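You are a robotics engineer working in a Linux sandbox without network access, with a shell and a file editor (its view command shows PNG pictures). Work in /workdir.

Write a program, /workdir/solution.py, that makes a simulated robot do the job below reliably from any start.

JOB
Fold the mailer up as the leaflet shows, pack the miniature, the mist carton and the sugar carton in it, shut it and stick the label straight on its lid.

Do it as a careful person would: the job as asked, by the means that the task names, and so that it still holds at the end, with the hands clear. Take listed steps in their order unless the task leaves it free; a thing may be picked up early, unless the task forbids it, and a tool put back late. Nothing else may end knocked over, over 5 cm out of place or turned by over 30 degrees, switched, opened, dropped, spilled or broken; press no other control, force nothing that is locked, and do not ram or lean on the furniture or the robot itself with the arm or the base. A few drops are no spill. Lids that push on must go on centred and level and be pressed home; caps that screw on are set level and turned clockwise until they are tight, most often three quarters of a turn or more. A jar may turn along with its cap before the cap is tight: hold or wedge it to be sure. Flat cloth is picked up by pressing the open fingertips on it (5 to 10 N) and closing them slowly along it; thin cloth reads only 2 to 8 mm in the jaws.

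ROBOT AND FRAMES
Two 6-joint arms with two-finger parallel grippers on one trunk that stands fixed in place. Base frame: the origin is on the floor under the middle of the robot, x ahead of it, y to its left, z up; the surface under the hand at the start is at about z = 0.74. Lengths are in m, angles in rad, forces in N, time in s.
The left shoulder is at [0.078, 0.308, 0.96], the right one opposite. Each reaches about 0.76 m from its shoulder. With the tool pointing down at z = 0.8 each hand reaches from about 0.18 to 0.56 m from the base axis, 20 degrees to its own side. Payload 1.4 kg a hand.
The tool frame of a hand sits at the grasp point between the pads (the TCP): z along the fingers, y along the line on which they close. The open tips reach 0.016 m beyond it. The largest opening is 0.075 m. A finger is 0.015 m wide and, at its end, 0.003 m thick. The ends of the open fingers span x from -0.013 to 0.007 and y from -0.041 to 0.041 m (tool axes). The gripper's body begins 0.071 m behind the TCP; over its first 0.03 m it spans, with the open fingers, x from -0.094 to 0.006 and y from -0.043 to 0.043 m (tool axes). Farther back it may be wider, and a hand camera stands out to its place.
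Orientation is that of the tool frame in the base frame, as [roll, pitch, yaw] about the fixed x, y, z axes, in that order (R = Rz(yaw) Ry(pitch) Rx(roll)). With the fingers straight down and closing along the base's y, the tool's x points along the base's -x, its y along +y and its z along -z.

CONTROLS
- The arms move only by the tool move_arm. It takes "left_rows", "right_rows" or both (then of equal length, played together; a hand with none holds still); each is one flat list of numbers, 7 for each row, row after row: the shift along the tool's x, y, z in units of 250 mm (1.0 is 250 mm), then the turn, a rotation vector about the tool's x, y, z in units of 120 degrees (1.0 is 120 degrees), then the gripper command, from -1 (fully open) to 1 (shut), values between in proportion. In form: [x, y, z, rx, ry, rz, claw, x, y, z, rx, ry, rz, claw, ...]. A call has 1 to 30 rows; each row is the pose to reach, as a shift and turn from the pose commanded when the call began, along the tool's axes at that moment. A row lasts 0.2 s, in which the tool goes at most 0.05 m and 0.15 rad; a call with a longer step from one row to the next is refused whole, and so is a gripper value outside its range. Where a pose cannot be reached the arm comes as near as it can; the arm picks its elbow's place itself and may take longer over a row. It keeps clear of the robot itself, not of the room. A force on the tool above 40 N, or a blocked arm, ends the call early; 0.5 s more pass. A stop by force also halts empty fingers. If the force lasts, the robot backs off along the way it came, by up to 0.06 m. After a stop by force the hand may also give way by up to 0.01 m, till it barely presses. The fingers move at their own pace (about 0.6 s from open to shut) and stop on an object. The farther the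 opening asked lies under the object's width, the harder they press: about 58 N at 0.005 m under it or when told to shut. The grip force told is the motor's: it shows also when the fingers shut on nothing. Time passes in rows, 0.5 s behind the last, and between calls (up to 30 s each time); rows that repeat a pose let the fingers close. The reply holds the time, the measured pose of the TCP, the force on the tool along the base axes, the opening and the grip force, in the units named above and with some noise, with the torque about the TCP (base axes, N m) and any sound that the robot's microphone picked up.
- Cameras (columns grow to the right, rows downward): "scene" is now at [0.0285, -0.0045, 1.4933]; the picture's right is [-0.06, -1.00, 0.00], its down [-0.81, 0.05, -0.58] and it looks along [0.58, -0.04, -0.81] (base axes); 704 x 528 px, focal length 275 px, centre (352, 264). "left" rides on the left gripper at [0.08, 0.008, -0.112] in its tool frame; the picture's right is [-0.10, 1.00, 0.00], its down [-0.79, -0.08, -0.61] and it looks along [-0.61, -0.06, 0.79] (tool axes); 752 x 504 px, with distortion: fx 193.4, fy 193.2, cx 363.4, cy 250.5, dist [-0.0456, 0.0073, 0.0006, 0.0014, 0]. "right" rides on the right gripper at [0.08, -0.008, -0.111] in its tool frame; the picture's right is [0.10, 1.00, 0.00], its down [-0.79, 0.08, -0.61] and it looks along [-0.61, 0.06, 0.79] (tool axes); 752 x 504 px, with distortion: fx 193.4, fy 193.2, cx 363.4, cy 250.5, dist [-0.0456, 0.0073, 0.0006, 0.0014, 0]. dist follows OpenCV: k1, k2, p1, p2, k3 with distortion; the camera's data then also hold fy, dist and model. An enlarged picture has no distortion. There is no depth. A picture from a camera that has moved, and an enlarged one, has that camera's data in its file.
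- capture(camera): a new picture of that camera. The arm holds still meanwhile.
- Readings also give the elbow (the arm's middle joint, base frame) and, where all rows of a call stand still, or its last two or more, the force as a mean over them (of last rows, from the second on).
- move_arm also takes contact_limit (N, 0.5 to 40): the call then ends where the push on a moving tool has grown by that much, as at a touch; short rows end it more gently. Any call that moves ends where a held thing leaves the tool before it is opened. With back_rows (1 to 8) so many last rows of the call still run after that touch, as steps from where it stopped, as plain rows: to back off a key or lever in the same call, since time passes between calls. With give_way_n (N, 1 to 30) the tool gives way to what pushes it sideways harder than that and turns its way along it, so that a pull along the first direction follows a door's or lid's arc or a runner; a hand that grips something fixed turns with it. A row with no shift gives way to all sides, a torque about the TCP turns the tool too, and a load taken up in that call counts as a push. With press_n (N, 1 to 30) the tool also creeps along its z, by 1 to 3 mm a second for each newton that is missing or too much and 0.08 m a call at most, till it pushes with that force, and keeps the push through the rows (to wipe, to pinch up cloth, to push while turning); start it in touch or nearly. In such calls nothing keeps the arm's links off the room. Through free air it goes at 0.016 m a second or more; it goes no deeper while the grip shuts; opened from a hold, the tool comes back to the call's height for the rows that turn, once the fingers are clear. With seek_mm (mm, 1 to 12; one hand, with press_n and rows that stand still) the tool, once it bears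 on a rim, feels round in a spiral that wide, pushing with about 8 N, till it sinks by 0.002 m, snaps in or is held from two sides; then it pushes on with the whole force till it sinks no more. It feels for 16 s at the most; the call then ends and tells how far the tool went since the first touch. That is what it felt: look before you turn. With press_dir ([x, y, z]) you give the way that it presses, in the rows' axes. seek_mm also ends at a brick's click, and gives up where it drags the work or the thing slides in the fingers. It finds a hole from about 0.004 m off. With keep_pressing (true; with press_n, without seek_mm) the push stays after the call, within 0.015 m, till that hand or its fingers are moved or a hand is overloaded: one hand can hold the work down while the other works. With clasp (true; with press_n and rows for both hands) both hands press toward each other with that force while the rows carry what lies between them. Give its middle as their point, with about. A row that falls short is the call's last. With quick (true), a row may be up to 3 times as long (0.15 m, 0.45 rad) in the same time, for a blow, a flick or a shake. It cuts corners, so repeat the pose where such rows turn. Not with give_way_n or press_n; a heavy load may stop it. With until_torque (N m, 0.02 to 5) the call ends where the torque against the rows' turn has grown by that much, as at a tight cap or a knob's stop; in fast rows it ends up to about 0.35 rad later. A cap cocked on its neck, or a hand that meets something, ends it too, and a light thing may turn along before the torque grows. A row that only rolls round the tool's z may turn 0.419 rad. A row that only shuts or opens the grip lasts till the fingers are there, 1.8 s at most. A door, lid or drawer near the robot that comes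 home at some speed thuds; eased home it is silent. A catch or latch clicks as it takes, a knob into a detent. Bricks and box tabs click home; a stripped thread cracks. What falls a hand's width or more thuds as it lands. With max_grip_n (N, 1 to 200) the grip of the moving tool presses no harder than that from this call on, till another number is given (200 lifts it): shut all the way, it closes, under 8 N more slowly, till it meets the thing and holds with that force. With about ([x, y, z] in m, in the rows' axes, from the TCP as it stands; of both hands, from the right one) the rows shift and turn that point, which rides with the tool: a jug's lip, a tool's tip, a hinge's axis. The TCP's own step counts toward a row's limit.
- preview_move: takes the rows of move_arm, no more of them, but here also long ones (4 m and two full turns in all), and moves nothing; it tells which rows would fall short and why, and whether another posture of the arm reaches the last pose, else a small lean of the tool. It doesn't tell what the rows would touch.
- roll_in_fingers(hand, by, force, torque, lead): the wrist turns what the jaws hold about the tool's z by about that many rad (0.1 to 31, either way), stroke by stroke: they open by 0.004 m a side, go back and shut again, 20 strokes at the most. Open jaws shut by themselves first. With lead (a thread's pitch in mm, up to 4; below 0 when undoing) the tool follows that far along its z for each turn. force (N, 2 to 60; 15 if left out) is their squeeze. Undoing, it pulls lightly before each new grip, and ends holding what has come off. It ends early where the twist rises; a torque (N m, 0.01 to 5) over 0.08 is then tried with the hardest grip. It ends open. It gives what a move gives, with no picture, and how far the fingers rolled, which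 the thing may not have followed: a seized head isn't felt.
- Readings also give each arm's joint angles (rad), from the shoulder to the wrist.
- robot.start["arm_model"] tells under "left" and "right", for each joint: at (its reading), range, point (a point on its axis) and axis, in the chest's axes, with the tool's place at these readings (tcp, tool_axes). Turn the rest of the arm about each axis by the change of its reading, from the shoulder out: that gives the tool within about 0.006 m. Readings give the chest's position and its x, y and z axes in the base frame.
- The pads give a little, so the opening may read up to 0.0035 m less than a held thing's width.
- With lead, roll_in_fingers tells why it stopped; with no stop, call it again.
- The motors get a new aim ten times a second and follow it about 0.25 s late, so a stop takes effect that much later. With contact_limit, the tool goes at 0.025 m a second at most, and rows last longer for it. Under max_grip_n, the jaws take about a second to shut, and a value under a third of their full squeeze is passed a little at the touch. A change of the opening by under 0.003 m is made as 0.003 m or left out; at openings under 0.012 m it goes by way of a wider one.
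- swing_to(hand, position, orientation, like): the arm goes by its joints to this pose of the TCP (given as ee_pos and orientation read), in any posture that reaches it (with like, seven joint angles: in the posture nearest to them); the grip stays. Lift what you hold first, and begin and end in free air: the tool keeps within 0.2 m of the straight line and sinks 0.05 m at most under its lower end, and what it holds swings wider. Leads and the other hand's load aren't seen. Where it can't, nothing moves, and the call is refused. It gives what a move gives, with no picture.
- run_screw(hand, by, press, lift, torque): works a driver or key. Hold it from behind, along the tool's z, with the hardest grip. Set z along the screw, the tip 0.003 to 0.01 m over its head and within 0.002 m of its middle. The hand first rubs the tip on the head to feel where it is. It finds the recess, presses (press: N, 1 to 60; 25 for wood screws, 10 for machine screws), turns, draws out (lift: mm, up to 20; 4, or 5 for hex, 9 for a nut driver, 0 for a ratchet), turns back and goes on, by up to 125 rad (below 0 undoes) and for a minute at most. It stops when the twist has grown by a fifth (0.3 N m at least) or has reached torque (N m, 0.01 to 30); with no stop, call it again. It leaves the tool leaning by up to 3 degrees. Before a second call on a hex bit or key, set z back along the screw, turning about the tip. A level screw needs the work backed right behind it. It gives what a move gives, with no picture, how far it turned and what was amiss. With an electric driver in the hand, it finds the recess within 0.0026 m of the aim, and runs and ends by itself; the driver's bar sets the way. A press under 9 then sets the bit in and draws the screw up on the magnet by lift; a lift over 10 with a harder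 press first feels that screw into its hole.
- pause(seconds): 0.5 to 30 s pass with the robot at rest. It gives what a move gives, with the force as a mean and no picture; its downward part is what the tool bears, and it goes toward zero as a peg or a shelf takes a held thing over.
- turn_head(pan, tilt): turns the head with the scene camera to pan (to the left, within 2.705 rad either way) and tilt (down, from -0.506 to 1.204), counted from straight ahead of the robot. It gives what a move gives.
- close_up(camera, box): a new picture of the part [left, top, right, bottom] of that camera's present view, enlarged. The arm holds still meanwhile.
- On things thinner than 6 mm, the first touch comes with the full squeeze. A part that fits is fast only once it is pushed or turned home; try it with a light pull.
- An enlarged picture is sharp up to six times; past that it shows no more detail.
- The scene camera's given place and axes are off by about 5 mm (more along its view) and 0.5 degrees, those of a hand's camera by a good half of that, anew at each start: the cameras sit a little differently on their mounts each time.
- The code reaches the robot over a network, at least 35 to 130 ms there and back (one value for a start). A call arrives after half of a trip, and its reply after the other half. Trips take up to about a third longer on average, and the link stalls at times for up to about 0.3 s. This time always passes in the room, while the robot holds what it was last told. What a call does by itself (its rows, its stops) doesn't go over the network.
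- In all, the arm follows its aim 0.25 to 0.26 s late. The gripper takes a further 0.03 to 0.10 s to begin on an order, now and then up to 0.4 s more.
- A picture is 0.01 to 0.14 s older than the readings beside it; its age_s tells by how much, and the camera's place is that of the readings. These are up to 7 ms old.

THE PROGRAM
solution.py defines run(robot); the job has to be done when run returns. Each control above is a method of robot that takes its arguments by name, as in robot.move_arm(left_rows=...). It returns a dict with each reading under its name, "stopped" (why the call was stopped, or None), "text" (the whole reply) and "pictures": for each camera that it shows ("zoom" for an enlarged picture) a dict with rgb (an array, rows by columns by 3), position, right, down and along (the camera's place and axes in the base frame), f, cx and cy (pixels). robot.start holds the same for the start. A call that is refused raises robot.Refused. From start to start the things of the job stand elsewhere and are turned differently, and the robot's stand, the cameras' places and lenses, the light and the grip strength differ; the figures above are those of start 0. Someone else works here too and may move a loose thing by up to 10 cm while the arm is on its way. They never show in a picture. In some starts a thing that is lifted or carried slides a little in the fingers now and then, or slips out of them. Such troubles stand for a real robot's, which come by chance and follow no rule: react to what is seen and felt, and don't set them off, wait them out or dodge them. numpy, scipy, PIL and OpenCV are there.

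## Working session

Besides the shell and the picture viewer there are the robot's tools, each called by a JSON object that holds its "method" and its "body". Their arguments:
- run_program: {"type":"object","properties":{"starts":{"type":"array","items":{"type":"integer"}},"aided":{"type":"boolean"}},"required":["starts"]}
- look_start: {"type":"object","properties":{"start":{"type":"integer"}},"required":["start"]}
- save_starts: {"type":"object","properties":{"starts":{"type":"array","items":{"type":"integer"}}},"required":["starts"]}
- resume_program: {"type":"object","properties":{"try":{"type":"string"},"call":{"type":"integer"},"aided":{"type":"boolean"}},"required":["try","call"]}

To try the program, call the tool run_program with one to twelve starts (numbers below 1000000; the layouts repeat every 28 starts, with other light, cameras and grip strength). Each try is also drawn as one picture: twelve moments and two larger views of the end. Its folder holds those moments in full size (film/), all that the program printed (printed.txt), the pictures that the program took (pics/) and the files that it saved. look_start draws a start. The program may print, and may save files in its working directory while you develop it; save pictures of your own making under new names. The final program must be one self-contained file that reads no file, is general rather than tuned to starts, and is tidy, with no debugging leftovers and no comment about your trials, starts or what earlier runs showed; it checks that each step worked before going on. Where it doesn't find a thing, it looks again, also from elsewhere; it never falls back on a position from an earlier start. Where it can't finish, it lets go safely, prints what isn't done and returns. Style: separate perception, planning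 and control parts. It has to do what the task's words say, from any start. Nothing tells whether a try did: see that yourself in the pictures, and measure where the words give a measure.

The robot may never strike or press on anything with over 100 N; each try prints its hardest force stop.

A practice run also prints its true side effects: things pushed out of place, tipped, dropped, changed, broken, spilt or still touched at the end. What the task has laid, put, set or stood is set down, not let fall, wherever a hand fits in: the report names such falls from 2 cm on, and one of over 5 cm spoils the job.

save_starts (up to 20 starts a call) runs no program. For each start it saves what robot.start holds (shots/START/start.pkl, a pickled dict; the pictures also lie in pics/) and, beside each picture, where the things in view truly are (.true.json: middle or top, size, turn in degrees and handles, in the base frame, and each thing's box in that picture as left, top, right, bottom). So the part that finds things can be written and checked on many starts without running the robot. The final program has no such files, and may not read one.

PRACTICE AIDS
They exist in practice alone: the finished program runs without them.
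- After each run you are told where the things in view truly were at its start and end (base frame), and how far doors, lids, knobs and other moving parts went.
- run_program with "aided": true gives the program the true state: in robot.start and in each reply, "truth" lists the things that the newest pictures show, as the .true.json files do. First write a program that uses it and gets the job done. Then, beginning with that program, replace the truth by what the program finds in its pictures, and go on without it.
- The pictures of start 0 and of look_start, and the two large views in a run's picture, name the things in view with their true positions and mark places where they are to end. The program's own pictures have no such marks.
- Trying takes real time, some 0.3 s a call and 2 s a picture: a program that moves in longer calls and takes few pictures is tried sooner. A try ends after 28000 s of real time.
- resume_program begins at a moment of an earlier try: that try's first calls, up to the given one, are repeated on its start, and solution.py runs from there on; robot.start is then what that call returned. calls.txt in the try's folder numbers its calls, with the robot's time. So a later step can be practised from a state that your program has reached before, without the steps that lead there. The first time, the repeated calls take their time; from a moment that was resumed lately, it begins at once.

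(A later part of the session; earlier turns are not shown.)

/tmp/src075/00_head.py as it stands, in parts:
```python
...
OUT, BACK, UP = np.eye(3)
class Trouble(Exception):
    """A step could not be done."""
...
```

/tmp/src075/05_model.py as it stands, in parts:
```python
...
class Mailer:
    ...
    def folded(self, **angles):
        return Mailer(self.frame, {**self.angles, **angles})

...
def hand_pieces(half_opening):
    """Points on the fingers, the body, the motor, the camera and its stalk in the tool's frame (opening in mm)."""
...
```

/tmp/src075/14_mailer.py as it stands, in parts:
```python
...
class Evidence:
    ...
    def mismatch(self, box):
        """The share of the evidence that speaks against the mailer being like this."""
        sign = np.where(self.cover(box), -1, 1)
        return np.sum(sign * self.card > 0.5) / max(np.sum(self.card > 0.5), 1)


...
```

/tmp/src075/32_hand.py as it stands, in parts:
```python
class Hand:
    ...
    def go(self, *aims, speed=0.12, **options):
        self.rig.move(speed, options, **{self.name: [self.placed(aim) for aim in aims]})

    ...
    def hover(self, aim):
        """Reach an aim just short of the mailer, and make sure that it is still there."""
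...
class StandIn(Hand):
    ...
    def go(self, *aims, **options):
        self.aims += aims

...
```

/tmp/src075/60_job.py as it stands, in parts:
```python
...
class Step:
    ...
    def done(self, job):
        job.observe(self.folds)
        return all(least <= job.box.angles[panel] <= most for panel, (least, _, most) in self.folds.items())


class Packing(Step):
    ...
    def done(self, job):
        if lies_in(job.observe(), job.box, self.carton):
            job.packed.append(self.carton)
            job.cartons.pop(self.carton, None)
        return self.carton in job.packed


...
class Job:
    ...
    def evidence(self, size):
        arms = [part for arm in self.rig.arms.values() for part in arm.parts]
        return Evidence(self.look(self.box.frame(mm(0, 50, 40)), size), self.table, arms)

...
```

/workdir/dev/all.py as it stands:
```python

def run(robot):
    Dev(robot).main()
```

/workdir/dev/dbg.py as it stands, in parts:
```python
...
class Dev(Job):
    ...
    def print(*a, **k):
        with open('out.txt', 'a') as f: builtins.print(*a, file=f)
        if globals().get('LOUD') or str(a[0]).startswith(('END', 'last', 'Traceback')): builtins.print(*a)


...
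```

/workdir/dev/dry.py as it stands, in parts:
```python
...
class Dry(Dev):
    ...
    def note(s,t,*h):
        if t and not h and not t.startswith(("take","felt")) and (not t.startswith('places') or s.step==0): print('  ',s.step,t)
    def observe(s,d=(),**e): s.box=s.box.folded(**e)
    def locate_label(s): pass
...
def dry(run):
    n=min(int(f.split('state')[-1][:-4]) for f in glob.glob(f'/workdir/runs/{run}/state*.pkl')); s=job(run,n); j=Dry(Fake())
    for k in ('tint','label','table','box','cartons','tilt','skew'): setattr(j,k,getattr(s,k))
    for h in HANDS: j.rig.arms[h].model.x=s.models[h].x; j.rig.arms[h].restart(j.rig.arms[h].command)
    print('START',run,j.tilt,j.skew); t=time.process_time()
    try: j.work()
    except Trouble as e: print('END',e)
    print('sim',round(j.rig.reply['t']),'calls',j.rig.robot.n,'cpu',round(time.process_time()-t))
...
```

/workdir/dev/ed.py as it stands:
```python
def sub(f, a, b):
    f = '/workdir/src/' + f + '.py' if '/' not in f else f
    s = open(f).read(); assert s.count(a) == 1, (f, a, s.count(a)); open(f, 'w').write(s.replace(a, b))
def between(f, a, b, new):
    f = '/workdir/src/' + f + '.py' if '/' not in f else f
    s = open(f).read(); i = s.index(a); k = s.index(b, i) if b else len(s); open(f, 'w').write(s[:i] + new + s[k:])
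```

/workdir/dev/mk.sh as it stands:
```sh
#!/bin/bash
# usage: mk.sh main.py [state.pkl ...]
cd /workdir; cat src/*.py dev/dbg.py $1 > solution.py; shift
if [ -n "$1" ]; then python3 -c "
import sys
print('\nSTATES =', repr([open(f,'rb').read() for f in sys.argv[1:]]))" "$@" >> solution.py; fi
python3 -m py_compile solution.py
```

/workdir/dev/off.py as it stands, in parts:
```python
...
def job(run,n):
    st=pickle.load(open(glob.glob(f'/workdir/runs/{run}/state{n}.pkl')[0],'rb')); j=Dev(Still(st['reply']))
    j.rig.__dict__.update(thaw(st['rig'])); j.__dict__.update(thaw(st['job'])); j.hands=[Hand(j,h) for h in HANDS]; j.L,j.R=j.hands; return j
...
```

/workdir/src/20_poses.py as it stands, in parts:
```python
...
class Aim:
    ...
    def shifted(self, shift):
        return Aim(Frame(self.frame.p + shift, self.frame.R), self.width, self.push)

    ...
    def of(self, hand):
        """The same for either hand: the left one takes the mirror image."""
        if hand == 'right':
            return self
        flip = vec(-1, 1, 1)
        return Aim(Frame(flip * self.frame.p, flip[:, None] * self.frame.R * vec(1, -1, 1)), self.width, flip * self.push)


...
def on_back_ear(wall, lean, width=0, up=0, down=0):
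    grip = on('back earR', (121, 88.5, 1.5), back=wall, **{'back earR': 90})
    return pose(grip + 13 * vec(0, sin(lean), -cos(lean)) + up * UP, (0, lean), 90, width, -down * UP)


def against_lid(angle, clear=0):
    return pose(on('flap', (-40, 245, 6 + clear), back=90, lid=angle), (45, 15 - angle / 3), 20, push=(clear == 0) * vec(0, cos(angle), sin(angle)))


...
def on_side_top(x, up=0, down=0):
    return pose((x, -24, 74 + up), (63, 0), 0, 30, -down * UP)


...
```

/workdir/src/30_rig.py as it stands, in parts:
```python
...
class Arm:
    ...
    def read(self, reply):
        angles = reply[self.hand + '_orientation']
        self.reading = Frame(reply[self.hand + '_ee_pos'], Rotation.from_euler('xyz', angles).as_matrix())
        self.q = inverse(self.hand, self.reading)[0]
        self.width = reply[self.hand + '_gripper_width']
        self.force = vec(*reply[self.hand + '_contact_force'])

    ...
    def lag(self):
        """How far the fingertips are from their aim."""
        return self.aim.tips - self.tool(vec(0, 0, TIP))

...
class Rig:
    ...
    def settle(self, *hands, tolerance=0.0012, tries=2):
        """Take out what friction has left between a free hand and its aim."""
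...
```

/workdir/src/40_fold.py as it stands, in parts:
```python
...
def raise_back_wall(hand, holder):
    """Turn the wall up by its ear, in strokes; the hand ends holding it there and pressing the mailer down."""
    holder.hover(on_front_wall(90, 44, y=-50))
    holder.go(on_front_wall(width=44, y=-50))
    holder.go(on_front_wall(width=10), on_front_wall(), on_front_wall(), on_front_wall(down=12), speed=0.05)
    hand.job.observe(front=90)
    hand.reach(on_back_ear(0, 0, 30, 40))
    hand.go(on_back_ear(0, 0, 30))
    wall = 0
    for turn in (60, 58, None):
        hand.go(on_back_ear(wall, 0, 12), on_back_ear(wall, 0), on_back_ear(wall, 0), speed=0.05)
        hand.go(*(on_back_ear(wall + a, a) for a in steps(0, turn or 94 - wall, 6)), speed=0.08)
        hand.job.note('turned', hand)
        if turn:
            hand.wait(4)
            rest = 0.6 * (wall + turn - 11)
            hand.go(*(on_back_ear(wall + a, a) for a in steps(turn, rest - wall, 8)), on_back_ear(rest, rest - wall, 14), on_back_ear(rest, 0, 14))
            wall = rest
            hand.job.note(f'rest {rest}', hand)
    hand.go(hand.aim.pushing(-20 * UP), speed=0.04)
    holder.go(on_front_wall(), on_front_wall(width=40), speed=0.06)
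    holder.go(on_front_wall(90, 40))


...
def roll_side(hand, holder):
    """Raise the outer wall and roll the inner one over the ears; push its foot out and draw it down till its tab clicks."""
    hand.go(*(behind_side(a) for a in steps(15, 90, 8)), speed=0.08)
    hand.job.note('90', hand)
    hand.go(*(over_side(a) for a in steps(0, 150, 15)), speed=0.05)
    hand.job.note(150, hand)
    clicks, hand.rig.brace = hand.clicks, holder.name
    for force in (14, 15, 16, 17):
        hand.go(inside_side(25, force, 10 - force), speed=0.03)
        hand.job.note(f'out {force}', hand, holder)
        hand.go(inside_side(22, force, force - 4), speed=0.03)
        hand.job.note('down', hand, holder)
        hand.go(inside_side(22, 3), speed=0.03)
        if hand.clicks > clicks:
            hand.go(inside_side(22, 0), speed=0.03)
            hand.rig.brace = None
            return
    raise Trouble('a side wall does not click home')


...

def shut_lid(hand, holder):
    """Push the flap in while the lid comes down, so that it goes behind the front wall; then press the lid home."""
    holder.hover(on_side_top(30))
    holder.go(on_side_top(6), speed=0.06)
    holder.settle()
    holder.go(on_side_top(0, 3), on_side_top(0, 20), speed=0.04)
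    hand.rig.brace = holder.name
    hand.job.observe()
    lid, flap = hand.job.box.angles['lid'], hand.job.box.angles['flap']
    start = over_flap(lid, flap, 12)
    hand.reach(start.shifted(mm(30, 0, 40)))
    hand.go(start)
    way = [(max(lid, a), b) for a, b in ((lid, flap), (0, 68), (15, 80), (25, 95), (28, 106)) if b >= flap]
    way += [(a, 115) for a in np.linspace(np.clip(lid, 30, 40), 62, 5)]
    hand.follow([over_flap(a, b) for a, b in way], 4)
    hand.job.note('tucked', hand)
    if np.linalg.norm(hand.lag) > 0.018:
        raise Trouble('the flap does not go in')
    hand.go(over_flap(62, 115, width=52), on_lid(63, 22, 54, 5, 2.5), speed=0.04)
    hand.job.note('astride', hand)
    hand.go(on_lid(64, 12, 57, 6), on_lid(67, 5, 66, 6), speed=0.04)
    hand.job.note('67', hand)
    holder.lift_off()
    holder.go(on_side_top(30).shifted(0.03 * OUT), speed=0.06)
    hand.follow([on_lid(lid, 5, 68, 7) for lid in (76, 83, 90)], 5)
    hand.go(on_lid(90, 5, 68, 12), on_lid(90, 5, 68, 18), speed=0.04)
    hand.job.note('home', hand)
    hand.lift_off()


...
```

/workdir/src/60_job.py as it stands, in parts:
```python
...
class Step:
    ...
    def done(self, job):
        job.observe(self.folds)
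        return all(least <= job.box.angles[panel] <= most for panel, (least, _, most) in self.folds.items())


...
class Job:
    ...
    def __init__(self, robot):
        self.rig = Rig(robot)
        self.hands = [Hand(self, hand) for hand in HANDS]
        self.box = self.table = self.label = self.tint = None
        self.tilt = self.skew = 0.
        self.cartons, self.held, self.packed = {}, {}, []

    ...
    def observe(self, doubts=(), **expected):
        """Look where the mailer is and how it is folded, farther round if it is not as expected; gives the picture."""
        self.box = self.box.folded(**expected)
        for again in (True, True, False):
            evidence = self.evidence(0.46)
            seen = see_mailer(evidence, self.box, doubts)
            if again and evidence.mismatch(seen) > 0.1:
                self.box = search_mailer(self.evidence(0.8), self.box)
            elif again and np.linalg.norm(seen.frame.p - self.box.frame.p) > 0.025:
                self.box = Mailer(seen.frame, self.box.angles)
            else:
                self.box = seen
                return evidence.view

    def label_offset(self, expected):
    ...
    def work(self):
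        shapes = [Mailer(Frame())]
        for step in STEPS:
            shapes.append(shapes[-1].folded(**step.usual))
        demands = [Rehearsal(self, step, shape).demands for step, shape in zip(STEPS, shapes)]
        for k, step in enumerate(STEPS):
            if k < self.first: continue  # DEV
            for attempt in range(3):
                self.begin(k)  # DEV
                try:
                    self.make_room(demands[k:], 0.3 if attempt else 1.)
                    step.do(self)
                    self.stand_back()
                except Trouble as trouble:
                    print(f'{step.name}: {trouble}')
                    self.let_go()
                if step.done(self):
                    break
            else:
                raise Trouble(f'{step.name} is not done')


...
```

```bash
cd /workdir && cat > /tmp/e.py <<'E'
exec(open('/workdir/dev/ed.py').read())
sub('40_fold',"turn or 94 - wall","turn or 91 - wall")
sub('40_fold',"for force in (14, 15, 16, 17):","for force in (15, 16, 16, 17, 17, 18):")
sub('40_fold','''def shut_lid(hand, holder):
    """Push the flap in while the lid comes down, so that it goes behind the front wall; then press the lid home."""
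    holder.hover(on_side_top(30))
    holder.go(on_side_top(6), speed=0.06)
    holder.settle()
    holder.go(on_side_top(0, 3), on_side_top(0, 20), speed=0.04)
    hand.rig.brace = holder.name
''','''def hold_by_side(hand):
    """Hold the box down by the top of its side wall, out of the way of the lid's wing."""
    for x in (86.5, 83.5, 80.5):
        hand.hover(on_side_top(x, 30))
        hand.go(on_side_top(x, 6), speed=0.06)
        hand.settle()
        hand.go(on_side_top(x, 0, 3), speed=0.04)
        for force in (7, 13, 20):
            hand.go(on_side_top(x, 0, force), speed=0.04)
            hand.job.note(f'side top {force}', hand)
            if hand.lag[2] > 0.014:
                break
        else:
            hand.rig.brace = hand.name
            return
        hand.go(on_side_top(x + 30, 0, force), on_side_top(x + 30), on_side_top(x + 30, 30), speed=0.06)
    raise Trouble('the fingers slip off the side wall')


def shut_lid(hand, holder):
    """Push the flap in while the lid comes down, so that it goes behind the front wall; then press the lid home."""
    hold_by_side(holder)
''')
sub('40_fold',"holder.go(on_side_top(30).shifted(0.03 * OUT), speed=0.06)","holder.go(on_side_top(120, 30), speed=0.06)")
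sub('60_job',"        return all(least <= job.box","        return job.recognised and all(least <= job.box")
sub('60_job','''            else:
                self.box = seen
                return evidence.view''','''            else:
                self.box, self.recognised = seen, mismatch < 0.15
                return evidence.view''')
sub('60_job','''            if again and evidence.mismatch(seen) > 0.1:''','''            mismatch = evidence.mismatch(seen)
            if again and mismatch > 0.1:''')
sub('60_job',"        self.tilt = self.skew = 0.\n","        self.recognised = False\n        self.tilt = self.skew = 0.\n")
sub('60_job','''                if step.done(self):
                    break
''','''                if step.done(self):
                    break
                if not self.recognised:
                    raise Trouble(f'{step.name} has left the mailer out of shape')
''')
sub('/workdir/dev/dry.py',"def observe(s,d=(),**e): s.box=s.box.folded(**e)","def observe(s,d=(),**e): s.box=s.box.folded(**e); s.recognised=True")
E
python3 /tmp/e.py; grep -h -o 'MIS [0-9.]*' runs/075_start{0,1,4,13,14}/out.txt | sort | uniq -c; cat src/14_mailer.py; cat > /tmp/a.py <<'E'
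exec(open('/workdir/dev/off.py').read())
H=on_back_ear(91,27).of('right'); P=H.frame(np.vstack(hand_pieces(0)))
for a,c in ((0,30),(0,4),(-10,0),(-30,0),(-50,0)):
    A=against_lid(a,c).of('left'); print(a, cKDTree(P).query(A.frame(np.vstack(hand_pieces(0))))[0].min())
E
python3 /tmp/a.py
```

```text
def cut_edges(name):
    """Points on a panel's edges that are no creases, and the outward normals there."""
    points, normals = along_outline(PANELS[name][3][:, :2], 0.003)
    points[:, 2] = CARD / 2
    normals *= np.sign(np.sum((points - points.mean(0)) * normals))
    cut = np.ones(len(points), bool)
    for other, (parent, crease, way, _) in list(PANELS.items())[1:]:
        if name in (other, parent):
            cut &= np.abs((points - crease) @ way) > 0.001
    return points[cut], normals[cut]


CUT_EDGES = {name: cut_edges(name) for name in PANELS}
SLABS = {name: np.vstack([panel[3] + side * CARD / 2 * UP for side in (-1, 1)]) for name, panel in PANELS.items()}
BORDERS = {name: ConvexHull(panel[3][:, :2]).equations for name, panel in PANELS.items()}


def unhidden(box, points, eye):
    """Which points no panel hides from the eye."""
    free = np.ones(len(points), bool)
    for name, border in BORDERS.items():
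        back = Frame(-CARD / 2 * UP) @ box.place(name).inverse()
        near, far = back(points), back(eye)
        through = near + (far - near) * (near[:, 2] / (near[:, 2] - far[2] + 1e-12))[:, None]
        free &= (near[:, 2] * np.sign(far[2]) > -0.001) | ((through[:, :2] @ border[:, :2].T + border[:, 2]).max(1) > 0)
    return free


class Evidence:
    """What a picture tells of the mailer: its colour against the table's, and the rough lines of its cut edges."""

    def __init__(self, view, table, arms):
        def grown(mask, size):
            return cv2.dilate(np.float32(mask), np.ones((size, size)))

        brown = view.red + view.yellow
        card = np.clip((brown - np.clip(0.55 * grown(brown, 7), 0.11, 0.19)) / 0.05, -1, 1)
        foreign = (brown < -0.07) | (brown > 0.7) | (np.abs(view.red - view.yellow) > 0.15) | ((view.light < 55) & (brown < 0.18))
        foreign = cv2.morphologyEx(np.uint8(foreign), cv2.MORPH_OPEN, np.ones((5, 5)))
        clear = grown(foreign, 7) + grown(view.covered(*arms), 9) == 0
        ground = view.cast(np.dstack(np.meshgrid(*(np.arange(2, n, 4) for n in view.size))), TABLE)
        top = (np.minimum(table.inside(ground) - 0.004, table.clearance(ground) + 0.01) > 0).reshape(-1, len(range(2, card.shape[1], 4)))
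        top = cv2.resize(np.uint8(top), card.shape[::-1], interpolation=cv2.INTER_NEAREST)
        disc = cv2.getStructuringElement(cv2.MORPH_ELLIPSE, (7, 7))
        rough = np.log(cv2.morphologyEx(view.light, cv2.MORPH_CLOSE, disc) / cv2.morphologyEx(view.light, cv2.MORPH_OPEN, disc))
        self.view, self.card = view, np.float32(np.minimum(card, top) * clear)
        self.lines = cv2.GaussianBlur(np.clip(rough / 0.25 - 0.25, 0, 1.2) * clear * grown(card > 0, 3), (0, 0), 1.2)

    def cover(self, box):
        return self.view.covered(*(box.place(name)(slab) for name, slab in SLABS.items()))

    def edges(self, box):
        return np.vstack([box.place(name)(points) for name, (points, _) in CUT_EDGES.items()])

    def shown(self, box):
        """How well the camera sees each point of the cut edges."""
        points = self.edges(box)
        normals = np.vstack([normals @ box.place(name).R.T for name, (_, normals) in CUT_EDGES.items()])
        rays = self.view.frame.p - points
        return np.maximum(np.sum(rays * normals, 1) / np.linalg.norm(rays, axis=1), 0) * unhidden(box, points, self.view.frame.p)

    def score(self, box, shown=None):
        lines = self.view.sample(self.lines, self.view.project(self.edges(box)))
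        return self.card[self.cover(box)].sum() + 30 * lines @ (self.shown(box) if shown is None else shown)

    def mismatch(self, box):
        """The share of the evidence that speaks against the mailer being like this."""
        sign = np.where(self.cover(box), -1, 1)
        return np.sum(sign * self.card > 0.5) / max(np.sum(self.card > 0.5), 1)


def fit_mailer(evidence, box, creases, coarsest):
    """Shift and turn the mailer and fold these creases, by ever smaller steps, till it agrees best with the picture."""
    def varied(x):
        return Mailer(box.frame @ Frame(mm(*x[:2], 0), rz(x[2])), {**box.angles, **{c: box.angles[c] + a for c, a in zip(creases, x[3:])}})

    def score(x):
        return evidence.score(varied(x), shown) - 3 * np.abs(x[3:]).sum()

    x = np.zeros(3 + len(creases))
    for size in coarsest / 2. ** np.arange(np.log2(coarsest) + 2):
        moves = list(np.diag([size, size, size / 3] + [size] * len(creases))[:3 if size > 4 else None])
        shown = evidence.shown(varied(x))
        best, idle = score(x), 0
        for move in cycle(moves + [-move for move in moves]):
            trial = score(x + move)
            x, best, idle = (x + move, trial, 0) if trial > best else (x, best, idle + 1)
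            if idle == 2 * len(moves):
                break
    return varied(x)


def search_mailer(evidence, box):
    """The mailer's place, if it has been moved a long way."""
    shifts = range(-120, 121, 40)
    guesses = [Mailer(box.frame @ Frame(mm(x, y, 0), rz(turn)), box.angles) for x, y, turn in product(shifts, shifts, range(-48, 49, 16))]
    guesses.sort(key=lambda guess: -evidence.card[evidence.cover(guess)].sum())
    return max((fit_mailer(evidence, guess, [], 16) for guess in [box] + guesses[:4]), key=evidence.score)


def see_mailer(evidence, box, doubts):
    """The mailer as the picture shows it, starting from what is expected. The creases in doubt may be at any angle."""
    def scanned(guess):
        for _ in range(min(len(doubts), 2)):
            for crease in doubts:
                angles = range(-45, 70, 3) if crease == 'lid' else range(-6, 130, 3)
                guess = max((guess.folded(**{crease: angle}) for angle in [guess.angles[crease], *angles]), key=evidence.score)
            guess = fit_mailer(evidence, guess, sorted({*guess.loose, *doubts}), 8)
        return guess

    fit = fit_mailer(evidence, box, box.loose, 32)
    return max(scanned(fit), scanned(box), key=evidence.score) if doubts else fit


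def lid_is_down(view, box):
    """Whether the mailer's top is plain card all over."""
    light = view.sample(view.light, view.project(box.frame(lattice(mm(-70, -34, 69), mm(70, 36, 69), 0.002))))
    return np.mean(np.abs(np.log(light / np.median(light))) > 0.22) < 0.01


def lies_in(view, box, name):
    """Whether a carton's colour shows inside the open mailer."""
    patches = cv2.morphologyEx(np.uint8(colour_mask(view, name)), cv2.MORPH_OPEN, np.ones((5, 5)))
    return patches[view.covered(Block(box.frame, mm(170, 88, 68)).corners)].mean() > 0.045


def label_offset(view, expected):
    """How the label lies in the frame where it is expected; None if it is not there."""
    view.frame = expected.inverse() @ view.frame
    block = find_block(view, 'label', [LABEL], 0., lambda middle: np.linalg.norm(middle) < 0.04)
    return block and Frame(block.frame.p, rz(wrap(block.frame.yaw, 180)))
0 0.02480441589789144
0 0.025459442149625457
-10 0.022706353954844587
-30 0.050117233238091516
-50 0.056739752038938045
```

```bash
cd /workdir && (python3 dev/dry.py 075_start17 075_start7 > /tmp/d1.txt 2>&1 & python3 dev/dry.py 075_start8 075_start2 > /tmp/d2.txt 2>&1; wait); cut -c1-330 /tmp/d1.txt /tmp/d2.txt; grep -h places runs/075_start{17,7}/out.txt | cut -c1-330
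```

```text
START 075_start17 40 22
   0 places 365,-80,-90:0.1 415,-100,-90:0.0 415,-100,-90:0.0 378,-100,-90:0.1 415,-100,-90:0.0 415,-100,-90:0.2 415,60,-90:0.0 415,60,-90:0.0 415,60,-90:0.0 415,60,-90:0.0 365,20,-90:0.2 365,20,-90:0.1 403,-20,-90:0.0 403,-20,-90:0.0 403,-20,-90:0.0
   0 aside miniature [0.425 0.34  0.74 ] 90
   0 slid 8/8 to [ 0.365 -0.08 ] -90
   1 slid 6/6 to [ 0.415 -0.1  ] -90
   3 slid 5/5 to [ 0.378 -0.1  ] -90
   4 slid 5/5 to [ 0.415 -0.1  ] -90
   6 drawn 11/11 to [0.415 0.06 ] -90
drag sugar carton [0.04 0.   0.  ]
   10 drawn 7/7 to [0.365 0.02 ] -90
   12 drawn 6/6 to [ 0.403 -0.02 ] -90
   14 label (array([0., 0., 0.]), np.float64(0.0))
sim 1000 calls 798 cpu 12
START 075_start7 40 22
   0 places 415,-80,-90:0.0 415,-80,-90:0.0 415,-80,-90:0.0 415,-80,-90:0.2 415,-80,-90:0.0 428,-80,-90:1.1 415,60,-90:0.0 403,-20,-90:0.0 403,-20,-90:0.0 403,-20,-90:0.0 403,-20,-90:0.0 403,-20,-90:0.1 403,-20,-90:0.0 403,-20,-80:0.0 403,-20,-80:0.0
   0 aside mist carton [0.515 0.34  0.74 ] 150
   0 slid 7/7 to [ 0.415 -0.08 ] -90
   5 aside miniature [0.335 0.28  0.74 ] 180
   5 slid 4/4 to [ 0.428 -0.08 ] -90
   6 drawn 11/11 to [0.415 0.06 ] -90
   7 drawn 8/8 to [ 0.403 -0.02 ] -90
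   13 drawn 5/5 to [ 0.403 -0.02 ] -80
   14 label (array([0., 0., 0.]), np.float64(0.0))
sim 929 calls 770 cpu 10
START 075_start8 40 22
   0 places 378,-40,-90:0.0 378,-40,-90:0.0 378,-40,-90:0.0 378,-40,-90:0.1 378,-40,-90:0.0 403,-100,-80:0.1 403,60,-80:0.0 403,60,-80:0.0 403,60,-80:0.0 403,60,-80:0.0 403,60,-80:0.0 403,-0,-90:0.4 403,-0,-90:0.0 403,-0,-90:0.0 403,-0,-90:0.6
drag mist carton [-0.0174  0.0985  0.    ]
   0 aside mist carton [0.515 0.355 0.74 ] 90
   0 slid 15/15 to [ 0.378 -0.04 ] -90
   5 slid 8/8 to [ 0.403 -0.1  ] -80
   6 drawn 11/11 to [0.403 0.06 ] -80
   11 drawn 8/8 to [ 0.403 -0.   ] -90
   14 label (array([0., 0., 0.]), np.float64(0.0))
sim 949 calls 744 cpu 10
START 075_start2 40 22
   0 places 403,-20,-90:0.0 403,-20,-90:0.0 403,-20,-90:0.0 403,-20,-90:0.0 403,-20,-90:0.0 415,-40,-90:1.4 428,140,-90:0.0 428,140,-90:0.0 428,140,-90:0.0 428,140,-90:0.0 365,40,-90:0.1 365,40,-90:0.3 415,-20,-90:0.0 415,-20,-90:0.0 415,-20,-90:0.1
   0 aside mist carton [0.32 0.31 0.74] -120
   0 slid 10/10 to [ 0.403 -0.02 ] -90
   5 aside sugar carton [0.56  0.385 0.74 ] 90
   5 slid 5/5 to [ 0.415 -0.04 ] -90
   6 drawn 13/13 to [0.428 0.14 ] -90
   10 drawn 9/9 to [0.365 0.04 ] -90
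   12 drawn 7/7 to [ 0.415 -0.02 ] -90
   14 label (array([0., 0., 0.]), np.float64(0.0))
sim 941 calls 764 cpu 9
#61 places 365,-80,-90:0.1 415,-100,-90:0.0 415,-100,-90:0.0 390,-100,-80:0.0 390,-100,-80:0.0 390,-100,-80:0.1 365,40,-90:0.3 365,40,-90:0.1 365,40,-90:0.1 365,40,-90:0.1 365,40,-90:0.5 365,40,-90:0.1 403,-20,-90:0.0 403,-20,-90:0.0 403,-20,-90:0.0
#72 places 415,-80,-90:0.0 415,-80,-90:0.0 415,-80,-90:0.0 415,-80,-90:0.2 415,-80,-90:0.0 415,-80,-90:1.6 415,60,-90:0.0 403,-20,-90:0.0 403,-20,-90:0.0 403,-20,-90:0.0 403,-20,-90:0.0 403,-20,-90:0.1 403,-20,-90:0.0 403,-20,-80:0.0 403,-20,-80:0.0
```

```bash
cd /workdir
dev/mk.sh dev/all.py
```

```text
(no output)
```

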